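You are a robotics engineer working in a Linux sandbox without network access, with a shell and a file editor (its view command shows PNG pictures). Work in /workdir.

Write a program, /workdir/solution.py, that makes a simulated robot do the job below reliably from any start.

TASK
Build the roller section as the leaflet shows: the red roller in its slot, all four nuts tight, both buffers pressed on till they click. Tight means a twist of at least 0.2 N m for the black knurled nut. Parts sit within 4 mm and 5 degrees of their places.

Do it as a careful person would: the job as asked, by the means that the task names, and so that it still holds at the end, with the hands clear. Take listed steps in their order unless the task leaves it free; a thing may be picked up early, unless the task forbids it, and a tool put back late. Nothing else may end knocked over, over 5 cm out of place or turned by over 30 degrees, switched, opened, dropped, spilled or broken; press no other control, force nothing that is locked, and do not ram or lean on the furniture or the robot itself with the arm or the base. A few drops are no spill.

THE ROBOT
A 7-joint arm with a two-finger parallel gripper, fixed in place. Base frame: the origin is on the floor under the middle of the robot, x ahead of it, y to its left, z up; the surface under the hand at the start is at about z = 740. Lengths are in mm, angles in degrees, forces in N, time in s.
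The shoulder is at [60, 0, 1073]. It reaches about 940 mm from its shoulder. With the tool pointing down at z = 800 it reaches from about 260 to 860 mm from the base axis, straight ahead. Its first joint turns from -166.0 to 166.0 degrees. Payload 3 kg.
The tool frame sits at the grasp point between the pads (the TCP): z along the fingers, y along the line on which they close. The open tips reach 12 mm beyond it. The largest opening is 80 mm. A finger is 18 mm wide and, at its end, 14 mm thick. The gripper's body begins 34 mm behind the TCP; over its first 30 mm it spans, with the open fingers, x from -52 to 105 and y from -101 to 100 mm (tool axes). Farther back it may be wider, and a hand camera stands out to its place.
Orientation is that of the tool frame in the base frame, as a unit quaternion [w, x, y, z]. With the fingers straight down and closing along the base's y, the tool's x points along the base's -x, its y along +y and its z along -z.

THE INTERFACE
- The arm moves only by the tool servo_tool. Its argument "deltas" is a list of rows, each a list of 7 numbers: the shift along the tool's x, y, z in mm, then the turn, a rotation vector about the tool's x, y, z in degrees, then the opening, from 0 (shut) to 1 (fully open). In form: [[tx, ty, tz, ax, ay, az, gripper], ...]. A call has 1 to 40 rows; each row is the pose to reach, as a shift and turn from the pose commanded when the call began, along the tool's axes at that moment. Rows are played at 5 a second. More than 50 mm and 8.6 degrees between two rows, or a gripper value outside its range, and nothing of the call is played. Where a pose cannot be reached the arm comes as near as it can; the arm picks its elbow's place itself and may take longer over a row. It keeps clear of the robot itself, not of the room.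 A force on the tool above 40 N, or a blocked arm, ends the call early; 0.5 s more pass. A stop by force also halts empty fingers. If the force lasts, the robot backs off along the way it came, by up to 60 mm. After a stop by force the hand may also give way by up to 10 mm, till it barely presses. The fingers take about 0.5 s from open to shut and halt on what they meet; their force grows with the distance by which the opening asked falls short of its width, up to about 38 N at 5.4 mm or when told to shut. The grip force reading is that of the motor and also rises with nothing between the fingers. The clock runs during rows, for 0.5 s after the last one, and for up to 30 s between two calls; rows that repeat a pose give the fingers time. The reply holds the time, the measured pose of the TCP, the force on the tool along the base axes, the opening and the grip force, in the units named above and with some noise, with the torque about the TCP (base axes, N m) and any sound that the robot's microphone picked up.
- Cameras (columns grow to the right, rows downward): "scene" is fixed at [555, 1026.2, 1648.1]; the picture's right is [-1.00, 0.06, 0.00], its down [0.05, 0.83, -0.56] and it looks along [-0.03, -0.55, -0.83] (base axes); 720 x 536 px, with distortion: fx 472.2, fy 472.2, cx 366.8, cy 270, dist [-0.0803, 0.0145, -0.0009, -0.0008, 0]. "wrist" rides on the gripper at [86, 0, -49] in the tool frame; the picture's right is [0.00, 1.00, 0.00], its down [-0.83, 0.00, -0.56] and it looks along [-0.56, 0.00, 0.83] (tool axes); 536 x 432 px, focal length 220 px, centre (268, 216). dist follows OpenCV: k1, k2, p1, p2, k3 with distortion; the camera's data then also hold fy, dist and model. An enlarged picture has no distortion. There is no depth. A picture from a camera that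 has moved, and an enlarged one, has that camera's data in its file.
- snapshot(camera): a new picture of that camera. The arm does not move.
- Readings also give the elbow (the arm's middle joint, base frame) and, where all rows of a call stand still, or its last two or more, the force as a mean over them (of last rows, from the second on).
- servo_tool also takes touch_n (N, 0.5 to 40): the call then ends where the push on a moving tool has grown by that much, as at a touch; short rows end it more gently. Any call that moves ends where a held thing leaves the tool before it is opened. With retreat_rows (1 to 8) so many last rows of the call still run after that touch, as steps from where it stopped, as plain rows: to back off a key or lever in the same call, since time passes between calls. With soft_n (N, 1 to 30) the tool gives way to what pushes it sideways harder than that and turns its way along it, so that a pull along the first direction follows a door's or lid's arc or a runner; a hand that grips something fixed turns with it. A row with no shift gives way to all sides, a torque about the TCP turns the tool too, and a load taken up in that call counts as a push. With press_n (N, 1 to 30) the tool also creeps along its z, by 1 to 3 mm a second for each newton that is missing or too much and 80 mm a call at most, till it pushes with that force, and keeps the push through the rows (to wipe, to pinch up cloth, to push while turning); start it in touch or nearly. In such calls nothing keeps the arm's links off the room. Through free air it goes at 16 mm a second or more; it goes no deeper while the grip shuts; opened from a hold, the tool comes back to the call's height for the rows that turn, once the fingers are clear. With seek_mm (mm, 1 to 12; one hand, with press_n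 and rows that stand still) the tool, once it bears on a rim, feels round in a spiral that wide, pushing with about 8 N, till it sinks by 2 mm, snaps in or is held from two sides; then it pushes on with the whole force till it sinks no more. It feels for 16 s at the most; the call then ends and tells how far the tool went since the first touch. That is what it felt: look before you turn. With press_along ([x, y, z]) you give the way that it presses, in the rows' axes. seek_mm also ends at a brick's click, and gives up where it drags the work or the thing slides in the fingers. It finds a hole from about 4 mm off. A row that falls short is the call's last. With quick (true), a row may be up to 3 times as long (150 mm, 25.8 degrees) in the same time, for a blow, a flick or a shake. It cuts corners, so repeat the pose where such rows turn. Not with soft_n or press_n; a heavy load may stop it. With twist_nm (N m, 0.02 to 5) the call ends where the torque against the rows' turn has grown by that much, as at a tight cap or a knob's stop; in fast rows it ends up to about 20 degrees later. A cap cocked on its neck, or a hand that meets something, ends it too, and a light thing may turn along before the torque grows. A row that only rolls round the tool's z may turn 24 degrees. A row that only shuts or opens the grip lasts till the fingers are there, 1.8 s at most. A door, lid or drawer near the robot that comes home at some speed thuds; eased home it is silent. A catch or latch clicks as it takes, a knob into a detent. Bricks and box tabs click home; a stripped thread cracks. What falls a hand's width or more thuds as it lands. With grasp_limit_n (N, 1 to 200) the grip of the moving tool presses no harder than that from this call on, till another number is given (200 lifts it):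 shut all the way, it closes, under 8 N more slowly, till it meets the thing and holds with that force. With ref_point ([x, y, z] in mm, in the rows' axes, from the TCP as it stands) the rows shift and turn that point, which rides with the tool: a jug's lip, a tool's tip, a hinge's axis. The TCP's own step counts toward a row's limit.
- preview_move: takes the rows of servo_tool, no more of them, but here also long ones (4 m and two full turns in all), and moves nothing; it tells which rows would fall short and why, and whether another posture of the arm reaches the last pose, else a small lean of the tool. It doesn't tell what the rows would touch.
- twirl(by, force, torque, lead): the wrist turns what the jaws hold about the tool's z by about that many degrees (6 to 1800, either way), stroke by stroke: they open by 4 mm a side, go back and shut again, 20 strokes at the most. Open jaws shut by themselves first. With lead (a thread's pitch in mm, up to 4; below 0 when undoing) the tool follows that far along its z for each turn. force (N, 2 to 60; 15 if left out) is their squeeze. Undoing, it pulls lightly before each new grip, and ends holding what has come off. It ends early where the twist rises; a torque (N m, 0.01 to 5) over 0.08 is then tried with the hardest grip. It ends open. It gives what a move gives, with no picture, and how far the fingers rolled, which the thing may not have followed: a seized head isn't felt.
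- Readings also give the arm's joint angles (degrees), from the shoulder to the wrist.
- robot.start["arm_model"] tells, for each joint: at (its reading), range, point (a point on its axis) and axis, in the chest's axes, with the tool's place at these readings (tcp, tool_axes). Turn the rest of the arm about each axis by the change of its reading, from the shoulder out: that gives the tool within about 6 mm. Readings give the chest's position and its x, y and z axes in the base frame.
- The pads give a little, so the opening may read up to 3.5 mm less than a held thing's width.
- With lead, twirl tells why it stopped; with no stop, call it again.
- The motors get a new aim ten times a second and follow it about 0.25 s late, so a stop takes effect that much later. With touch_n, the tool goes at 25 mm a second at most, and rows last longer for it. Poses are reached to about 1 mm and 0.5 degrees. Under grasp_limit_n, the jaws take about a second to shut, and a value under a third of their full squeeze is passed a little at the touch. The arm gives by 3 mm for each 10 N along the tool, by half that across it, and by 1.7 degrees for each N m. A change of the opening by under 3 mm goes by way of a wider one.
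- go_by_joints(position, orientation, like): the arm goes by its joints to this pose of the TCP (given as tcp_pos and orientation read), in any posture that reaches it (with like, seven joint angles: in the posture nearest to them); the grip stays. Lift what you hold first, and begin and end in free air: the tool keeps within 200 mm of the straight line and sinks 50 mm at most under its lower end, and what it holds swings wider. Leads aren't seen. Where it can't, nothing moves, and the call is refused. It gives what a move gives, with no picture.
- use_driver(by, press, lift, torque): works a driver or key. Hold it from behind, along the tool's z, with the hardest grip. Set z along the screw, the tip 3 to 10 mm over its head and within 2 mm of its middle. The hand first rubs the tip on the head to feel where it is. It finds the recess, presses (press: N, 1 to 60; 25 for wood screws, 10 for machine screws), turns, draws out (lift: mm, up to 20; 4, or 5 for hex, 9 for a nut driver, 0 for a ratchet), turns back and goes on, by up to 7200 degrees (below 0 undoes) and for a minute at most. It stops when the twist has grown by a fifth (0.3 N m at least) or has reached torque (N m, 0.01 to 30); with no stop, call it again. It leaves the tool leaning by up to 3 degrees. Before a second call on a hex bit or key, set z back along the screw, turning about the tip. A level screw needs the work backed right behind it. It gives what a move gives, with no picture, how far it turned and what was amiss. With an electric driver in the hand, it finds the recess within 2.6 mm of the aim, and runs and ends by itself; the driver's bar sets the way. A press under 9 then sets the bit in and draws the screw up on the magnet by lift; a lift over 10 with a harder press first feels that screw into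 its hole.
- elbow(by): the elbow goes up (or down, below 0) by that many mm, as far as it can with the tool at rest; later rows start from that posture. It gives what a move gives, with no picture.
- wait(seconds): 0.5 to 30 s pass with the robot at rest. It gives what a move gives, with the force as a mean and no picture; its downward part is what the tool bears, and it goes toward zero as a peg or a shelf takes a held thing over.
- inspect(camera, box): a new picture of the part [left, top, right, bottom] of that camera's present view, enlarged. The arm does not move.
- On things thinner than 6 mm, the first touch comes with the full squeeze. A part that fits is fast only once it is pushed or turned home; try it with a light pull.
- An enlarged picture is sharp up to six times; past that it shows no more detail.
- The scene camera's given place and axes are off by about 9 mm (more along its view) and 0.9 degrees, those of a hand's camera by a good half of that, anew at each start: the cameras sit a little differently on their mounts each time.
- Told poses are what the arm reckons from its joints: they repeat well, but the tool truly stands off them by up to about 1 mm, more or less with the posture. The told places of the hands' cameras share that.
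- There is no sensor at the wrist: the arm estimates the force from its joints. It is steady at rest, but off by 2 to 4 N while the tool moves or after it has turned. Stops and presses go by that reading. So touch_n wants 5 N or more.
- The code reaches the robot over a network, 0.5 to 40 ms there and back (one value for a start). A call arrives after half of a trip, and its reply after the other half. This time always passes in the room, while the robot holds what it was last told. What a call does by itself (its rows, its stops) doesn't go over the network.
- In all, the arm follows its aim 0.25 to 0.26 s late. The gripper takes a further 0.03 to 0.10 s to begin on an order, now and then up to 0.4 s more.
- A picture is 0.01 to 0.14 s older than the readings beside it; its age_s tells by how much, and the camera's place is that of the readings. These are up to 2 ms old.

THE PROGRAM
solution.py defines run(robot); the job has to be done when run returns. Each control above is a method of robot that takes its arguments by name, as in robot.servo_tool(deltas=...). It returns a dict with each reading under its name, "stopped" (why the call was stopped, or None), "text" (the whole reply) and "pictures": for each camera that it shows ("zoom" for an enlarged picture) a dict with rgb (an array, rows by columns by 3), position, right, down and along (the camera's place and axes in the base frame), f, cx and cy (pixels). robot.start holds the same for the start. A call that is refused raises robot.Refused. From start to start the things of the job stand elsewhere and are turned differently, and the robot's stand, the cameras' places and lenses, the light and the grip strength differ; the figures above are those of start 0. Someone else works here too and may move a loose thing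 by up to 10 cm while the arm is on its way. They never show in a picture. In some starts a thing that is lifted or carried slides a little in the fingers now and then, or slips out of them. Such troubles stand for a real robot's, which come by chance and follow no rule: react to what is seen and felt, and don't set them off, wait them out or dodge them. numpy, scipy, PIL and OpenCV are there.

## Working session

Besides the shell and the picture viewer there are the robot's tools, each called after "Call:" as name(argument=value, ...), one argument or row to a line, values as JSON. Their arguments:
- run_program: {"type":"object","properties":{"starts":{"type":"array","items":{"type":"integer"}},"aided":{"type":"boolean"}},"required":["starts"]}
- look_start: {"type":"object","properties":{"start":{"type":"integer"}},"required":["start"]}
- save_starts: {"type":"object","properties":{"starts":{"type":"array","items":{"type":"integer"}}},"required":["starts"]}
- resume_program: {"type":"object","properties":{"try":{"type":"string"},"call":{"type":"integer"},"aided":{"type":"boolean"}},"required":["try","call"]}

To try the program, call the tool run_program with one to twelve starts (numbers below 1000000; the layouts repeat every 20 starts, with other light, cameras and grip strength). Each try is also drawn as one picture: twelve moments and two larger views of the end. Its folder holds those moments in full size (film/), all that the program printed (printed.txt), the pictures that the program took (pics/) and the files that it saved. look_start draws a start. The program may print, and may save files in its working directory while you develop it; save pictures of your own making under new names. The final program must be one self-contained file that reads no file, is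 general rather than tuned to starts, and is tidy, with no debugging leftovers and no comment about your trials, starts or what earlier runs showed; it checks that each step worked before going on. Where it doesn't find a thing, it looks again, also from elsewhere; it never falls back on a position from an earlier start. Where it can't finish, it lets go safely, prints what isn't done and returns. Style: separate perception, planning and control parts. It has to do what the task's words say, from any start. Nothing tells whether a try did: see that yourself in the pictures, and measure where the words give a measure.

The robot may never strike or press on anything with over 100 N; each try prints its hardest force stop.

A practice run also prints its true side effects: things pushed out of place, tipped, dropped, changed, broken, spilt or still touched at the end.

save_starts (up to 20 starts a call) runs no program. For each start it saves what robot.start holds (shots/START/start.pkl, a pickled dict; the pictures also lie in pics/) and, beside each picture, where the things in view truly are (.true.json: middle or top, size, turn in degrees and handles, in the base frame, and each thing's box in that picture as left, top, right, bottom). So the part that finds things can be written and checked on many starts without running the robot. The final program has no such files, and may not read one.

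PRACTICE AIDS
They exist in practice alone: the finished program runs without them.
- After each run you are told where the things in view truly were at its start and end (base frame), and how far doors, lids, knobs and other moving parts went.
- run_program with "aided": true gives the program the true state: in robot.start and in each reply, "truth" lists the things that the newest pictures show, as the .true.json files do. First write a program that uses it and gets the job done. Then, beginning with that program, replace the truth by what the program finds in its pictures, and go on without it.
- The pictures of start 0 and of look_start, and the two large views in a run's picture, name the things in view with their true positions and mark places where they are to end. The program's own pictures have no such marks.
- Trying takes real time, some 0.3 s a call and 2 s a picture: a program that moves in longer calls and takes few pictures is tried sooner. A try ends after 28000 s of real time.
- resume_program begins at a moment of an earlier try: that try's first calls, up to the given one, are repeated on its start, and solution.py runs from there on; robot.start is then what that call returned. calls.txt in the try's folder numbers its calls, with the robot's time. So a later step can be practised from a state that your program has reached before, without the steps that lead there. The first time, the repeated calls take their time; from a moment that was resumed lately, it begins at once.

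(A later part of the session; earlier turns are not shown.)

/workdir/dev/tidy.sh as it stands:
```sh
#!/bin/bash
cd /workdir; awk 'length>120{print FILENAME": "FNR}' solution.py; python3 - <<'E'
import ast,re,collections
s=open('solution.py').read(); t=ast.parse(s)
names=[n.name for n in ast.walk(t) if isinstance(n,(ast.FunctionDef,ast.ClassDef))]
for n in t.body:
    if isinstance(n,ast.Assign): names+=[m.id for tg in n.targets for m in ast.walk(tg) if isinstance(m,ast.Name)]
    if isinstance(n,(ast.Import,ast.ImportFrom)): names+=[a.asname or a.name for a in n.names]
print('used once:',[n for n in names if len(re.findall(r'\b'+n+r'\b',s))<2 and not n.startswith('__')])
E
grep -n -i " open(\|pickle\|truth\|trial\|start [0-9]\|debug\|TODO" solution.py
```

Call:
run_program(
  starts=[940003,940101,940205,940307,940409,940511,940614,940716,940818,940900],
)

```text
start 940003: the program ran to its end; ended at 1400 s after 838 calls; force stops 0; side effects: none; picture: runs/087_start940003/film.png
truly, at the start (base frame, mm): grey drum roller middle [695.0, 90.0, 770.0], turned 135.0 degrees; grey drum roller middle [599.0, 186.0, 770.0], turned 135.0 degrees; grey drum roller middle [827.0, 170.0, 770.0], turned 135.0 degrees; red brake roller middle [647.0, 138.0, 770.0], turned 135.0 degrees; grey drum roller middle [779.0, 218.0, 770.0], turned 135.0 degrees; blue keeper bar middle [436.0, 429.0, 758.0], turned 135.0 degrees; blue keeper bar middle [387.0, 369.0, 758.0], turned 135.0 degrees; black knurled nut middle [383.0, 671.0, 753.0], turned 135.0 degrees; black knurled nut middle [359.0, 709.0, 753.0], turned 135.0 degrees; yellow end buffer middle [320.0, 747.0, 768.0], turned 132.0 degrees; black knurled nut middle [337.0, 612.0, 753.0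], turned 137.0 degrees; black knurled nut middle [294.0, 684.0, 753.0], turned 136.0 degrees; yellow end buffer middle [272.0, 730.0, 768.0], turned 131.0 degrees; leaflet middle [297.0, 271.0, 873.0], turned 134.0 degrees
truly, at the end (base frame, mm): grey drum roller middle [650.0, 349.0, 782.0], turned 135.0 degrees; grey drum roller middle [605.0, 394.0, 782.0], turned 135.0 degrees; grey drum roller middle [560.0, 439.0, 782.0], turned 135.0 degrees; red brake roller middle [515.0, 484.0, 782.0], turned 135.0 degrees; grey drum roller middle [469.0, 530.0, 782.0], turned 135.0 degrees; blue keeper bar middle [591.0, 471.0, 790.0], turned 135.0 degrees; blue keeper bar middle [526.0, 406.0, 790.0], turned 135.0 degrees; black knurled nut middle [722.0, 339.0, 800.0], turned 113.0 degrees; black knurled nut middle [459.0, 602.0, 800.0], turned 112.0 degrees; yellow end buffer middle [421.0, 602.0, 810.0], turned 132.0 degrees; black knurled nut middle [658.0, 275.0, 800.0], turned 114.0 degrees; black knurled nut middle [395.0, 538.0, 800.0], turned 109.0 degrees; yellow end buffer middle [395.0, 576.0, 810.0], turned 86.0 degrees; leaflet middle [297.0, 271.0, 873.0], turned 134.0 degrees
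roller 2: the part slipped out of the fingers
bar 2: the part slipped out of the fingers
nut 3: the part slipped out of the fingers
The roller section is built.

start 940101: the program ran to its end; ended at 1199 s after 737 calls; force stops 0; side effects: none; picture: runs/087_start940101/film.png
truly, at the start (base frame, mm): grey drum roller middle [555.0, -428.0, 770.0], turned 90.0 degrees; grey drum roller middle [555.0, -292.0, 770.0], turned 90.0 degrees; grey drum roller middle [705.0, -464.0, 770.0], turned 90.0 degrees; red brake roller middle [555.0, -360.0, 770.0], turned 90.0 degrees; grey drum roller middle [705.0, -396.0, 770.0], turned 90.0 degrees; blue keeper bar middle [591.0, 23.0, 758.0], turned 87.0 degrees; blue keeper bar middle [535.0, 29.0, 758.0], turned 88.0 degrees; black knurled nut middle [754.0, 217.0, 753.0], turned 85.0 degrees; black knurled nut middle [729.0, 274.0, 753.0], turned 95.0 degrees; yellow end buffer middle [758.0, 325.0, 768.0], turned 81.0 degrees; black knurled nut middle [702.0, 206.0, 753.0], turned 91.0 degrees; black knurled nut middle [685.0, 260.0, 753.0], turned 90.0 degrees; yellow end buffer middle [692.0, 330.0, 768.0], turned 83.0 degrees; leaflet middle [392.0, -70.0, 873.0], turned 89.0 degrees
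truly, at the end (base frame, mm): grey drum roller middle [706.0, -213.0, 782.0], turned 90.0 degrees; grey drum roller middle [706.0, -149.0, 782.0], turned 90.0 degrees; grey drum roller middle [706.0, -85.0, 782.0], turned 90.0 degrees; red brake roller middle [706.0, -21.0, 782.0], turned 90.0 degrees; grey drum roller middle [706.0, 43.0, 782.0], turned 90.0 degrees; blue keeper bar middle [751.0, -85.0, 790.0], turned 90.0 degrees; blue keeper bar middle [659.0, -85.0, 790.0], turned 90.0 degrees; black knurled nut middle [750.0, -271.0, 800.0], turned 64.0 degrees; black knurled nut middle [750.0, 101.0, 800.0], turned 76.0 degrees; yellow end buffer middle [724.0, 128.0, 810.0], turned 83.0 degrees; black knurled nut middle [660.0, -271.0, 800.0], turned 57.0 degrees; black knurled nut middle [660.0, 101.0, 800.0], turned 70.0 degrees; yellow end buffer middle [686.0, 128.0, 810.0], turned 128.0 degrees; leaflet middle [392.0, -70.0, 873.0], turned 89.0 degrees
The roller section is built.

start 940205: the program ran to its end; ended at 1228 s after 759 calls; force stops 0; side effects: none; picture: runs/087_start940205/film.png
truly, at the start (base frame, mm): grey drum roller middle [695.0, 90.0, 770.0], turned 135.0 degrees; grey drum roller middle [599.0, 186.0, 770.0], turned 135.0 degrees; grey drum roller middle [827.0, 170.0, 770.0], turned 135.0 degrees; red brake roller middle [647.0, 138.0, 770.0], turned 135.0 degrees; grey drum roller middle [779.0, 218.0, 770.0], turned 135.0 degrees; blue keeper bar middle [436.0, 417.0, 758.0], turned 138.0 degrees; blue keeper bar middle [393.0, 373.0, 758.0], turned 135.0 degrees; black knurled nut middle [383.0, 671.0, 753.0], turned 135.0 degrees; black knurled nut middle [337.0, 727.0, 753.0],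 turned 131.0 degrees; yellow end buffer middle [289.0, 743.0, 768.0], turned 131.0 degrees; black knurled nut middle [340.0, 629.0, 753.0], turned 135.0 degrees; black knurled nut middle [301.0, 668.0, 753.0], turned 135.0 degrees; yellow end buffer middle [274.0, 700.0, 768.0], turned 139.0 degrees; leaflet middle [340.0, 220.0, 873.0], turned 135.0 degrees
truly, at the end (base frame, mm): grey drum roller middle [650.0, 349.0, 782.0], turned 135.0 degrees; grey drum roller middle [605.0, 394.0, 782.0], turned 135.0 degrees; grey drum roller middle [559.0, 439.0, 782.0], turned 135.0 degrees; red brake roller middle [514.0, 484.0, 782.0], turned 135.0 degrees; grey drum roller middle [469.0, 529.0, 782.0], turned 135.0 degrees; blue keeper bar middle [591.0, 471.0, 790.0], turned 135.0 degrees; blue keeper bar middle [526.0, 407.0, 790.0], turned 135.0 degrees; black knurled nut middle [722.0, 339.0, 800.0], turned 114.0 degrees; black knurled nut middle [459.0, 602.0, 800.0], turned 110.0 degrees; yellow end buffer middle [422.0, 602.0, 810.0], turned 131.0 degrees; black knurled nut middle [658.0, 275.0, 800.0], turned 114.0 degrees; black knurled nut middle [395.0, 538.0, 800.0], turned 116.0 degrees; yellow end buffer middle [395.0, 576.0, 810.0], turned 96.0 degrees; leaflet middle [340.0, 220.0, 873.0], turned 135.0 degrees
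bar 1: bar 1 did not go down into its place
The roller section is built.

start 940307: the program ran to its end; ended at 1256 s after 752 calls; force stops 0; side effects: none; picture: runs/087_start940307/film.png
truly, at the start (base frame, mm): grey drum roller middle [555.0, -428.0, 770.0], turned 90.0 degrees; grey drum roller middle [555.0, -292.0, 770.0], turned 90.0 degrees; grey drum roller middle [705.0, -464.0, 770.0], turned 90.0 degrees; red brake roller middle [555.0, -360.0, 770.0], turned 90.0 degrees; grey drum roller middle [705.0, -396.0, 770.0], turned 90.0 degrees; blue keeper bar middle [589.0, -9.0, 758.0], turned 90.0 degrees; blue keeper bar middle [513.0, 21.0, 744.0], turned 91.0 degrees; black knurled nut middle [728.0, 214.0, 753.0], turned 95.0 degrees; black knurled nut middle [745.0, 260.0, 753.0], turned 90.0 degrees; yellow end buffer middle [759.0, 325.0, 768.0], turned 90.0 degrees; black knurled nut middle [685.0, 204.0, 753.0], turned 90.0 degrees; black knurled nut middle [685.0, 260.0, 753.0], turned 90.0 degrees; yellow end buffer middle [698.0, 306.0, 768.0], turned 112.0 degrees; leaflet middle [388.0, -67.0, 873.0], turned 90.0 degrees
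truly, at the end (base frame, mm): grey drum roller middle [706.0, -213.0, 782.0], turned 90.0 degrees; grey drum roller middle [706.0, -149.0, 782.0], turned 90.0 degrees; grey drum roller middle [706.0, -85.0, 782.0], turned 90.0 degrees; red brake roller middle [706.0, -21.0, 782.0], turned 90.0 degrees; grey drum roller middle [706.0, 43.0, 782.0], turned 90.0 degrees; blue keeper bar middle [751.0, -85.0, 790.0], turned 90.0 degrees; blue keeper bar middle [660.0, -85.0, 790.0], turned 90.0 degrees; black knurled nut middle [750.0, 101.0, 800.0], turned 75.0 degrees; black knurled nut middle [750.0, -271.0, 800.0], turned 72.0 degrees; yellow end buffer middle [724.0, 128.0, 810.0], turned 91.0 degrees; black knurled nut middle [660.0, -271.0, 800.0], turned 71.0 degrees; black knurled nut middle [660.0, 101.0, 800.0], turned 69.0 degrees; yellow end buffer middle [686.0, 128.0, 810.0], turned 157.0 degrees; leaflet middle [388.0, -67.0, 873.0], turned 90.0 degrees
roller 5: the part slipped out of the fingers
The roller section is built.

start 940409: the program ran to its end; ended at 1161 s after 696 calls; force stops 0; side effects: none; picture: runs/087_start940409/film.png
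truly, at the start (base frame, mm): grey drum roller middle [695.0, 90.0, 770.0], turned 135.0 degrees; grey drum roller middle [599.0, 186.0, 770.0], turned 135.0 degrees; grey drum roller middle [827.0, 170.0, 770.0], turned 135.0 degrees; red brake roller middle [647.0, 138.0, 770.0], turned 135.0 degrees; grey drum roller middle [779.0, 218.0, 770.0], turned 135.0 degrees; blue keeper bar middle [434.0, 417.0, 758.0], turned 133.0 degrees; blue keeper bar middle [401.0, 382.0, 758.0], turned 136.0 degrees; black knurled nut middle [375.0, 657.0, 753.0], turned 131.0 degrees; black knurled nut middle [337.0, 695.0, 753.0], turned 143.0 degrees; yellow end buffer middle [286.0, 753.0, 768.0], turned 142.0 degrees; black knurled nut middle [340.0, 613.0, 753.0], turned 129.0 degrees; black knurled nut middle [301.0, 668.0, 753.0], turned 135.0 degrees; yellow end buffer middle [274.0, 700.0, 768.0], turned 139.0 degrees; leaflet middle [340.0, 220.0, 873.0], turned 135.0 degrees
truly, at the end (base frame, mm): grey drum roller middle [650.0, 348.0, 782.0], turned 135.0 degrees; grey drum roller middle [605.0, 394.0, 782.0], turned 135.0 degrees; grey drum roller middle [559.0, 439.0, 782.0], turned 135.0 degrees; red brake roller middle [514.0, 484.0, 782.0], turned 135.0 degrees; grey drum roller middle [469.0, 530.0, 782.0], turned 135.0 degrees; blue keeper bar middle [591.0, 471.0, 790.0], turned 135.0 degrees; blue keeper bar middle [527.0, 406.0, 790.0], turned 135.0 degrees; black knurled nut middle [722.0, 339.0, 800.0], turned 108.0 degrees; black knurled nut middle [459.0, 602.0, 800.0], turned 120.0 degrees; yellow end buffer middle [421.0, 602.0, 810.0], turned 143.0 degrees; black knurled nut middle [658.0, 275.0, 800.0], turned 108.0 degrees; black knurled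 nut middle [395.0, 538.0, 800.0], turned 95.0 degrees; yellow end buffer middle [395.0, 576.0, 810.0], turned 93.0 degrees; leaflet middle [340.0, 220.0, 873.0], turned 135.0 degrees
The roller section is built.

start 940511: the program ran to its end; ended at 1176 s after 725 calls; force stops 0; side effects: none; picture: runs/087_start940511/film.png
truly, at the start (base frame, mm): grey drum roller middle [695.0, 90.0, 770.0], turned 135.0 degrees; grey drum roller middle [599.0, 186.0, 770.0], turned 135.0 degrees; grey drum roller middle [827.0, 170.0, 770.0], turned 135.0 degrees; red brake roller middle [647.0, 138.0, 770.0], turned 135.0 degrees; grey drum roller middle [779.0, 218.0, 770.0], turned 135.0 degrees; blue keeper bar middle [445.0, 422.0, 758.0], turned 134.0 degrees; blue keeper bar middle [388.0, 369.0, 758.0], turned 133.0 degrees; black knurled nut middle [383.0, 671.0, 753.0], turned 135.0 degrees; black knurled nut middle [338.0, 690.0, 753.0], turned 135.0 degrees; yellow end buffer middle [319.0, 746.0, 768.0], turned 139.0 degrees; black knurled nut middle [351.0, 642.0, 753.0], turned 133.0 degrees; black knurled nut middle [279.0, 679.0, 753.0], turned 123.0 degrees; yellow end buffer middle [258.0, 723.0, 768.0], turned 138.0 degrees; leaflet middle [336.0, 215.0, 873.0], turned 135.0 degrees
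truly, at the end (base frame, mm): grey drum roller middle [650.0, 348.0, 782.0], turned 135.0 degrees; grey drum roller middle [604.0, 394.0, 782.0], turned 135.0 degrees; grey drum roller middle [559.0, 439.0, 782.0], turned 135.0 degrees; red brake roller middle [514.0, 484.0, 782.0], turned 135.0 degrees; grey drum roller middle [469.0, 530.0, 782.0], turned 135.0 degrees; blue keeper bar middle [591.0, 471.0, 790.0], turned 135.0 degrees; blue keeper bar middle [527.0, 406.0, 790.0], turned 135.0 degrees; black knurled nut middle [722.0, 339.0, 800.0], turned 114.0 degrees; black knurled nut middle [459.0, 602.0, 800.0], turned 113.0 degrees; yellow end buffer middle [421.0, 602.0, 810.0], turned 140.0 degrees; black knurled nut middle [658.0, 275.0, 800.0], turned 97.0 degrees; black knurled nut middle [395.0, 538.0, 800.0], turned 100.0 degrees; yellow end buffer middle [395.0, 576.0, 810.0], turned 94.0 degrees; leaflet middle [336.0, 215.0, 873.0], turned 135.0 degrees
The roller section is built.

start 940614: the program ran to its end; ended at 1171 s after 723 calls; force stops 0; side effects: none; picture: runs/087_start940614/film.png
truly, at the start (base frame, mm): grey drum roller middle [555.0, -428.0, 770.0], turned 90.0 degrees; grey drum roller middle [555.0, -292.0, 770.0], turned 90.0 degrees; grey drum roller middle [705.0, -464.0, 770.0], turned 90.0 degrees; red brake roller middle [555.0, -360.0, 770.0], turned 90.0 degrees; grey drum roller middle [705.0, -396.0, 770.0], turned 90.0 degrees; blue keeper bar middle [598.0, -10.0, 758.0], turned 90.0 degrees; blue keeper bar middle [551.0, -4.0, 758.0], turned 91.0 degrees; black knurled nut middle [732.0, 216.0, 753.0], turned 88.0 degrees; black knurled nut middle [745.0, 260.0, 753.0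], turned 90.0 degrees; yellow end buffer middle [725.0, 303.0, 768.0], turned 90.0 degrees; black knurled nut middle [673.0, 218.0, 753.0], turned 86.0 degrees; black knurled nut middle [685.0, 260.0, 753.0], turned 90.0 degrees; yellow end buffer middle [670.0, 301.0, 768.0], turned 93.0 degrees; leaflet middle [396.0, -85.0, 873.0], turned 90.0 degrees
truly, at the end (base frame, mm): grey drum roller middle [706.0, -149.0, 782.0], turned 90.0 degrees; grey drum roller middle [706.0, -213.0, 782.0], turned 90.0 degrees; grey drum roller middle [706.0, -85.0, 782.0], turned 90.0 degrees; red brake roller middle [706.0, -21.0, 782.0], turned 90.0 degrees; grey drum roller middle [706.0, 43.0, 782.0], turned 90.0 degrees; blue keeper bar middle [751.0, -84.0, 790.0], turned 90.0 degrees; blue keeper bar middle [660.0, -85.0, 790.0], turned 90.0 degrees; black knurled nut middle [750.0, 101.0, 800.0], turned 67.0 degrees; black knurled nut middle [750.0, -271.0, 800.0], turned 69.0 degrees; yellow end buffer middle [724.0, 128.0, 810.0], turned 90.0 degrees; black knurled nut middle [660.0, -271.0, 800.0], turned 65.0 degrees; black knurled nut middle [660.0, 101.0, 800.0], turned 68.0 degrees; yellow end buffer middle [686.0, 128.0, 810.0], turned 138.0 degrees; leaflet middle [396.0, -85.0, 873.0], turned 90.0 degrees
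The roller section is built.

start 940716: the program ran to its end; ended at 823 s after 415 calls; force stops 0; side effects: none; picture: runs/087_start940716/film.png
truly, at the start (base frame, mm): grey drum roller middle [695.0, 90.0, 770.0], turned 135.0 degrees; grey drum roller middle [599.0, 186.0, 770.0], turned 135.0 degrees; grey drum roller middle [827.0, 170.0, 770.0], turned 135.0 degrees; red brake roller middle [647.0, 138.0, 770.0], turned 135.0 degrees; grey drum roller middle [779.0, 218.0, 770.0], turned 135.0 degrees; blue keeper bar middle [420.0, 415.0, 758.0], turned 132.0 degrees; blue keeper bar middle [376.0, 354.0, 748.0], turned 136.0 degrees; black knurled nut middle [381.0, 670.0, 753.0], turned 141.0 degrees; black knurled nut middle [333.0, 725.0, 753.0], turned 118.0 degrees; yellow end buffer middle [283.0, 750.0, 768.0], turned 137.0 degrees; black knurled nut middle [340.0, 629.0, 753.0], turned 135.0 degrees; black knurled nut middle [315.0, 675.0, 753.0], turned 139.0 degrees; yellow end buffer middle [261.0, 690.0, 768.0], turned 135.0 degrees; leaflet middle [340.0, 220.0, 873.0], turned 135.0 degrees
truly, at the end (base frame, mm): grey drum roller middle [650.0, 348.0, 782.0], turned 135.0 degrees; grey drum roller middle [605.0, 394.0, 782.0], turned 135.0 degrees; grey drum roller middle [560.0, 439.0, 782.0], turned 135.0 degrees; red brake roller middle [514.0, 484.0, 782.0], turned 135.0 degrees; grey drum roller middle [469.0, 530.0, 782.0], turned 135.0 degrees; blue keeper bar middle [591.0, 471.0, 791.0], turned 135.0 degrees; blue keeper bar middle [218.0, 492.0, 748.0], turned 138.0 degrees; black knurled nut middle [381.0, 670.0, 753.0], turned 141.0 degrees; black knurled nut middle [333.0, 725.0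, 753.0], turned 118.0 degrees; yellow end buffer middle [283.0, 750.0, 768.0], turned 137.0 degrees; black knurled nut middle [340.0, 629.0, 753.0], turned 135.0 degrees; black knurled nut middle [315.0, 675.0, 753.0], turned 139.0 degrees; yellow end buffer middle [261.0, 690.0, 768.0], turned 135.0 degrees; leaflet middle [340.0, 220.0, 873.0], turned 135.0 degrees
bar 2: the keeper bar sits badly in the fingers
bar 2: there is no clear way for the arm
bar 2: the keeper bar sits badly in the fingers
bar 2: there is no clear way for the arm
bar 2: the keeper bar sits badly in the fingers
bar 2: there is no clear way for the arm
bar 2: the keeper bar sits badly in the fingers
bar 2: there is no clear way for the arm
bar 2: the keeper bar sits badly in the fingers
bar 2: there is no clear way for the arm
Stopped: bar 2 could not be fitted. Not done: bar 2, nut 1, nut 2, nut 3, nut 4, buffer 1, buffer 2.

start 940818: the program ran to its end; ended at 1592 s after 865 calls; force stops 1, the hardest at 40 N; side effects: none; picture: runs/087_start940818/film.png
truly, at the start (base frame, mm): grey drum roller middle [695.0, 90.0, 770.0], turned 135.0 degrees; grey drum roller middle [599.0, 186.0, 770.0], turned 135.0 degrees; grey drum roller middle [827.0, 170.0, 770.0], turned 135.0 degrees; red brake roller middle [647.0, 138.0, 770.0], turned 135.0 degrees; grey drum roller middle [779.0, 218.0, 770.0], turned 135.0 degrees; blue keeper bar middle [399.0, 431.0, 758.0], turned 134.0 degrees; blue keeper bar middle [357.0, 383.0, 752.0], turned 138.0 degrees; black knurled nut middle [376.0, 653.0, 753.0], turned 132.0 degrees; black knurled nut middle [345.0, 685.0, 753.0], turned 129.0 degrees; yellow end buffer middle [289.0, 746.0, 768.0], turned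 134.0 degrees; black knurled nut middle [340.0, 629.0, 753.0], turned 135.0 degrees; black knurled nut middle [301.0, 668.0, 753.0], turned 135.0 degrees; yellow end buffer middle [260.0, 692.0, 768.0], turned 142.0 degrees; leaflet middle [351.0, 201.0, 873.0], turned 135.0 degrees
truly, at the end (base frame, mm): grey drum roller middle [650.0, 349.0, 782.0], turned 135.0 degrees; grey drum roller middle [605.0, 394.0, 782.0], turned 135.0 degrees; grey drum roller middle [560.0, 439.0, 782.0], turned 135.0 degrees; red brake roller middle [514.0, 484.0, 782.0], turned -45.0 degrees; grey drum roller middle [469.0, 530.0, 782.0], turned 135.0 degrees; blue keeper bar middle [591.0, 471.0, 790.0], turned 135.0 degrees; blue keeper bar middle [527.0, 407.0, 790.0], turned 135.0 degrees; black knurled nut middle [722.0, 339.0, 800.0], turned 110.0 degrees; black knurled nut middle [459.0, 602.0, 800.0], turned 136.0 degrees; yellow end buffer middle [421.0, 602.0, 810.0], turned 133.0 degrees; black knurled nut middle [658.0, 275.0, 800.0], turned 117.0 degrees; black knurled nut middle [395.0, 538.0, 800.0], turned 123.0 degrees; yellow end buffer middle [395.0, 576.0, 810.0], turned 99.0 degrees; leaflet middle [351.0, 201.0, 873.0], turned 135.0 degrees
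roller 2: the part slipped out of the fingers
roller 2: the red roller is not where it was
roller 2: the red roller is not where it was
roller 2: the red roller is not where it was
roller 2: the red roller is not where it was
roller 2: the red roller is not where it was
roller 2: the red roller is not where it was
nut 3: the part slipped out of the fingers
The roller section is built.

start 940900: the program ran to its end; ended at 1229 s after 728 calls; force stops 0; side effects: none; picture: runs/087_start940900/film.png
truly, at the start (base frame, mm): grey drum roller middle [695.0, 90.0, 770.0], turned 135.0 degrees; grey drum roller middle [599.0, 186.0, 770.0], turned 135.0 degrees; grey drum roller middle [827.0, 170.0, 770.0], turned 135.0 degrees; red brake roller middle [647.0, 138.0, 770.0], turned 135.0 degrees; grey drum roller middle [779.0, 218.0, 770.0], turned 135.0 degrees; blue keeper bar middle [430.0, 416.0, 758.0], turned 135.0 degrees; blue keeper bar middle [386.0, 376.0, 758.0], turned 132.0 degrees; black knurled nut middle [383.0, 671.0, 753.0], turned 135.0 degrees; black knurled nut middle [343.0, 711.0, 753.0], turned 135.0 degrees; yellow end buffer middle [286.0, 739.0, 768.0], turned 131.0 degrees; black knurled nut middle [343.0, 612.0, 753.0], turned 138.0 degrees; black knurled nut middle [313.0, 652.0, 753.0], turned 143.0 degrees; yellow end buffer middle [261.0, 706.0, 768.0], turned 130.0 degrees; leaflet middle [296.0, 268.0, 873.0], turned 135.0 degrees
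truly, at the end (base frame, mm): grey drum roller middle [650.0, 348.0, 782.0], turned 135.0 degrees; grey drum roller middle [605.0, 394.0, 782.0], turned 135.0 degrees; grey drum roller middle [560.0, 439.0, 782.0], turned 135.0 degrees; red brake roller middle [514.0, 485.0, 782.0], turned 135.0 degrees; grey drum roller middle [469.0, 530.0, 782.0], turned 135.0 degrees; blue keeper bar middle [591.0, 471.0, 790.0], turned 135.0 degrees; blue keeper bar middle [526.0, 407.0, 790.0], turned 135.0 degrees; black knurled nut middle [722.0, 339.0, 800.0], turned 116.0 degrees; black knurled nut middle [459.0, 602.0, 800.0], turned 116.0 degrees; yellow end buffer middle [422.0, 602.0, 810.0], turned 127.0 degrees; black knurled nut middle [658.0, 275.0, 800.0], turned 119.0 degrees; black knurled nut middle [395.0, 538.0, 800.0], turned 119.0 degrees; yellow end buffer middle [395.0, 576.0, 810.0], turned 175.0 degrees; leaflet middle [296.0, 268.0, 873.0], turned 135.0 degrees
buffer 1: the buffer is not where it was
The roller section is built.
```

View /workdir/runs/087_start940716/film.png

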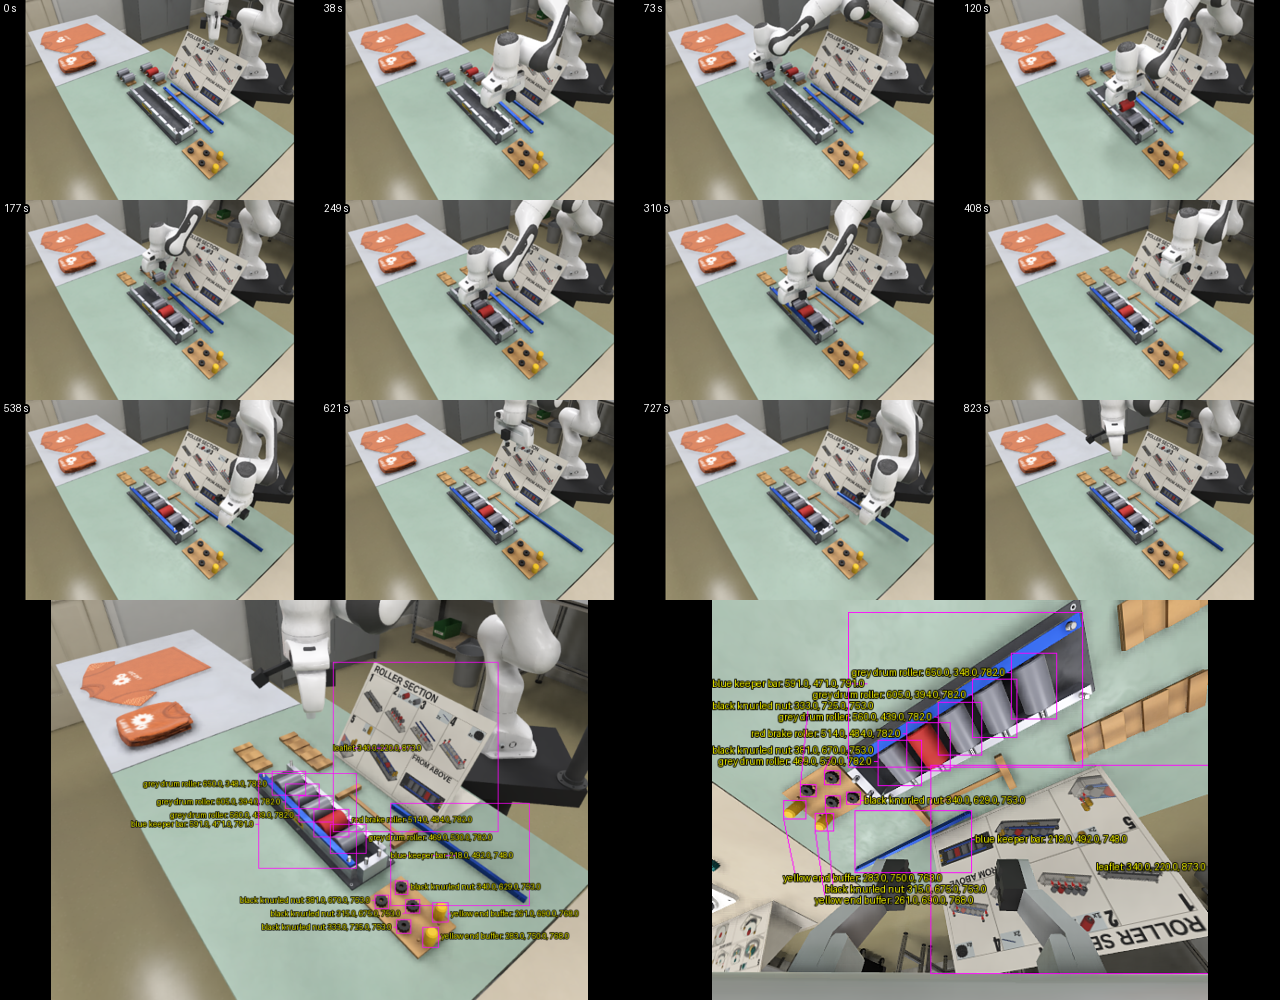

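```bash
cd /workdir; cmp solution.py backup/solution_087.py && echo same; grep -n "sits badly" -B22 -A12 solution.py | head -120; grep -n "def plan_pull" -A45 solution.py; ls runs/087_start940716/film
```

```text
same
1705-        arm.move(backed(arm.pose, STANDOFF), step=20)
1706-
1707-    # ---- Putting in ----
1708-
1709-    def measure_grip(self):
1710-        """Sees how the part sits in the fingers now."""
1711-        arm, grip = self.arm, self.grip
1712-        if arm.width < grip.width / 2:
1713-            raise Trouble(f'the {grip.kind.name} has left the fingers')
1714-        found = self.locate(Part(grip.kind, arm.pose @ grip.tool.inverse()), (0.7, 4, 2))
1715-        if found.seen < 0.6 * grip.kind.proof:
1716-            self.put_back()
1717-            raise Trouble(f'the {grip.kind.name} cannot be made out in the fingers')
1718-        grip.tool = found.pose.inverse() @ arm.pose
1719-
1720-    def line_up(self, seat):
1721-        """Brings the part over its seat, and returns the tool's pose that would seat it."""
1722-        arm, rise, goal = self.arm, Z * (seat.entry + 7), None
1723-        for looks in range(5):
1724-            earlier, goal = goal, plan_placing(self.world, seat, self.grip, arm.pose)
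1725-            if not goal:
1726-                self.put_back()
1727:                raise Trouble(f'the {seat.kind.name} sits badly in the fingers')
1728-            if apart(arm.pose, goal.shifted(rise)) > 30:
1729-                self.travel(goal.shifted(rise + Z * 12))
1730-                if arm.feel(goal.shifted(rise), 10, 10) > 8:
1731-                    self.put_back()
1732-                    raise Trouble(f'something is in the way over the place of {seat.name}')
1733-            arm.settle(goal.shifted(rise))
1734-            if earlier and apart(earlier, goal, max(seat.kind.half)) < 2 * looks:
1735-                return goal
1736-            self.measure_grip()
1737-        raise Trouble(f'the {seat.kind.name} keeps shifting in the fingers')
1738-
1739-    def place(self, seat):
1242:def plan_pull(world, bar, seat, now):
1243-    """For a bar that the hand cannot take by its middle: a grasp of one end, and the tool's poses that drag it
1244-    into the open and, if it stands on edge, tip it over. None if there is no such way."""
1245-    ends, on_edge = list(itertools.islice(grasps(world, bar, END_HOLDS, now), 6)), abs(bar.pose.z[2]) < 0.7
1246-    for (lift, swing), grasp in itertools.product(((2, 0), (50, 12), (50, -12)), ends):
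1247-        for stops, lying in drags(world, bar, grasp, lift, swing):
1248-            toppled = upright((*lying.p[:2], BENCH_Z + BAR.half[2]), heading(lying.x))
1249-            if plan_pick(world, squared(Part(BAR, toppled if on_edge else lying), 46), seat, now, bar):
1250-                toppling = plan_toppling(world, bar, grasp, stops[-1], lying) if on_edge else []
1251-                if toppling is not None:
1252-                    return grasp, stops + toppling
1253-    return None
1254-
1255-
1256-def within_reach(tool):
1257-    """The pose, drawn towards the robot as far as is needed to reach it with ease."""
1258-    outward = unit(level(tool.p - SHOULDER))
1259-    nearer = (tool.shifted(-outward * by) for by in range(0, 400, 10))
1260-    return next((pose for pose in nearer if posture(pose.shifted(outward * 10))), tool)
1261-
1262-
1263-def overview_poses(frame, second):
1264-    """High places from which the hand camera sees the whole bench, looking towards the robot or away from it."""
1265-    inward = unit(level(SHOULDER - frame.p))
1266-    places = ((-200, 90), (280, 130), (40, 150)) if second else ((0, -10), (-260, -30), (290, 50))
1267-    points = [frame((x, 0, 340)) + inward * offset for x, offset in places]
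1268-    return [within_reach(tool_pose(p, heading(p - SHOULDER) + (180 if second else 335))) for p in points]
1269-
1270-
1271-def calibration_poses(frame):
1272-    """Low places over both ends of the frame, with the hand turned two ways."""
1273-    yaw = wrap(heading(frame.x), heading(frame.p - SHOULDER) + 270)
1274-    yaw += 0 if abs(yaw - heading(frame.p - SHOULDER) - 270) < 90 else 180
1275-    poses = []
1276-    for end, turned in ((-1, 0), (-1, -90), (1, -90), (1, 0)):
1277-        tool = tool_pose(frame((150 * end, 0, 185)), yaw + turned)
1278-        poses.append(tool.shifted(-25 * tool.x))
1279-    return poses
1280-
1281-
1282-def inspection_poses(world, part):
1283-    """Two places from which the hand camera sees a part well."""
1284-    middle = part.pose.p
1285-    axis = part.pose.x if part.kind is BAR else world.frame.x
1286-    yaw = min((wrap(heading(axis) + flip, heading(middle - SHOULDER) + 260) for flip in (0, 180)),
1287-              key=lambda angle: abs(angle - heading(middle - SHOULDER) - 260))
00_0s.png
01_38s.png
02_73s.png
03_120s.png
04_177s.png
05_249s.png
06_310s.png
07_408s.png
08_538s.png
09_621s.png
10_727s.png
11_823s.png
```

View /workdir/runs/087_start940818/film.png

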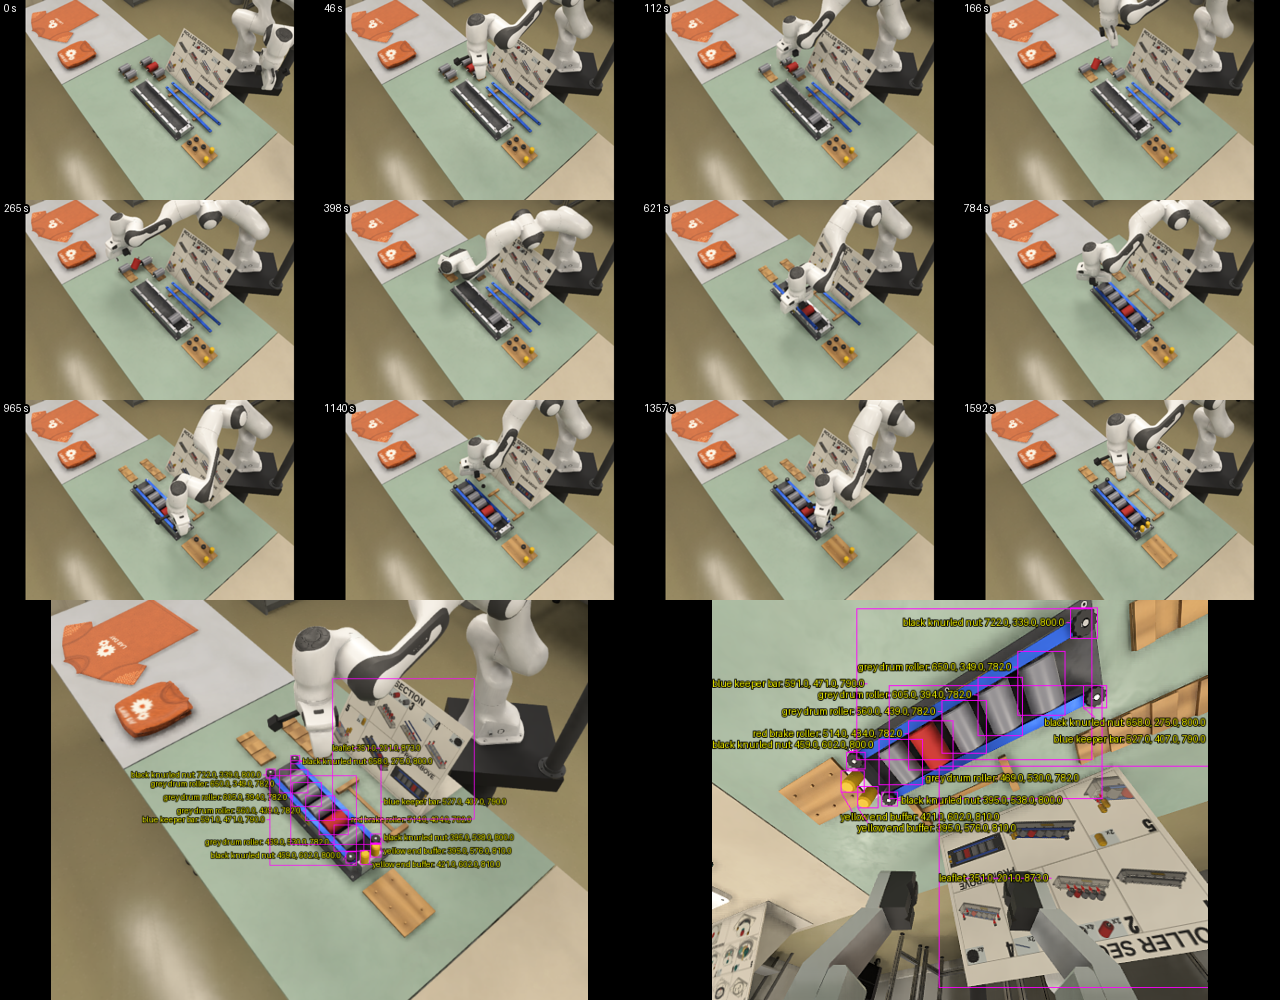

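```bash
cd /workdir; cmp solution.py backup/solution_087.py && echo "solution.py is the tested build"; dev/tidy.sh; head -22 solution.py; grep -c "" solution.py; grep -n "Fake\|/workdir" solution.py
```

```text
solution.py is the tested build
used once: []
"""Builds the roller section: five rollers, two keeper bars, four nuts and two buffers.

The file has five parts: geometry (poses and the kit's dimensions), perception,
planning, control, and the job that ties them together.
Lengths are in mm, angles in degrees, forces in N.
"""
import collections
import contextlib
import functools
import itertools
import re

import cv2
import numpy as np
from scipy.spatial.transform import Rotation

# ======================================================================================
# Geometry
# ======================================================================================

X, Y, Z = np.eye(3)

1971
```

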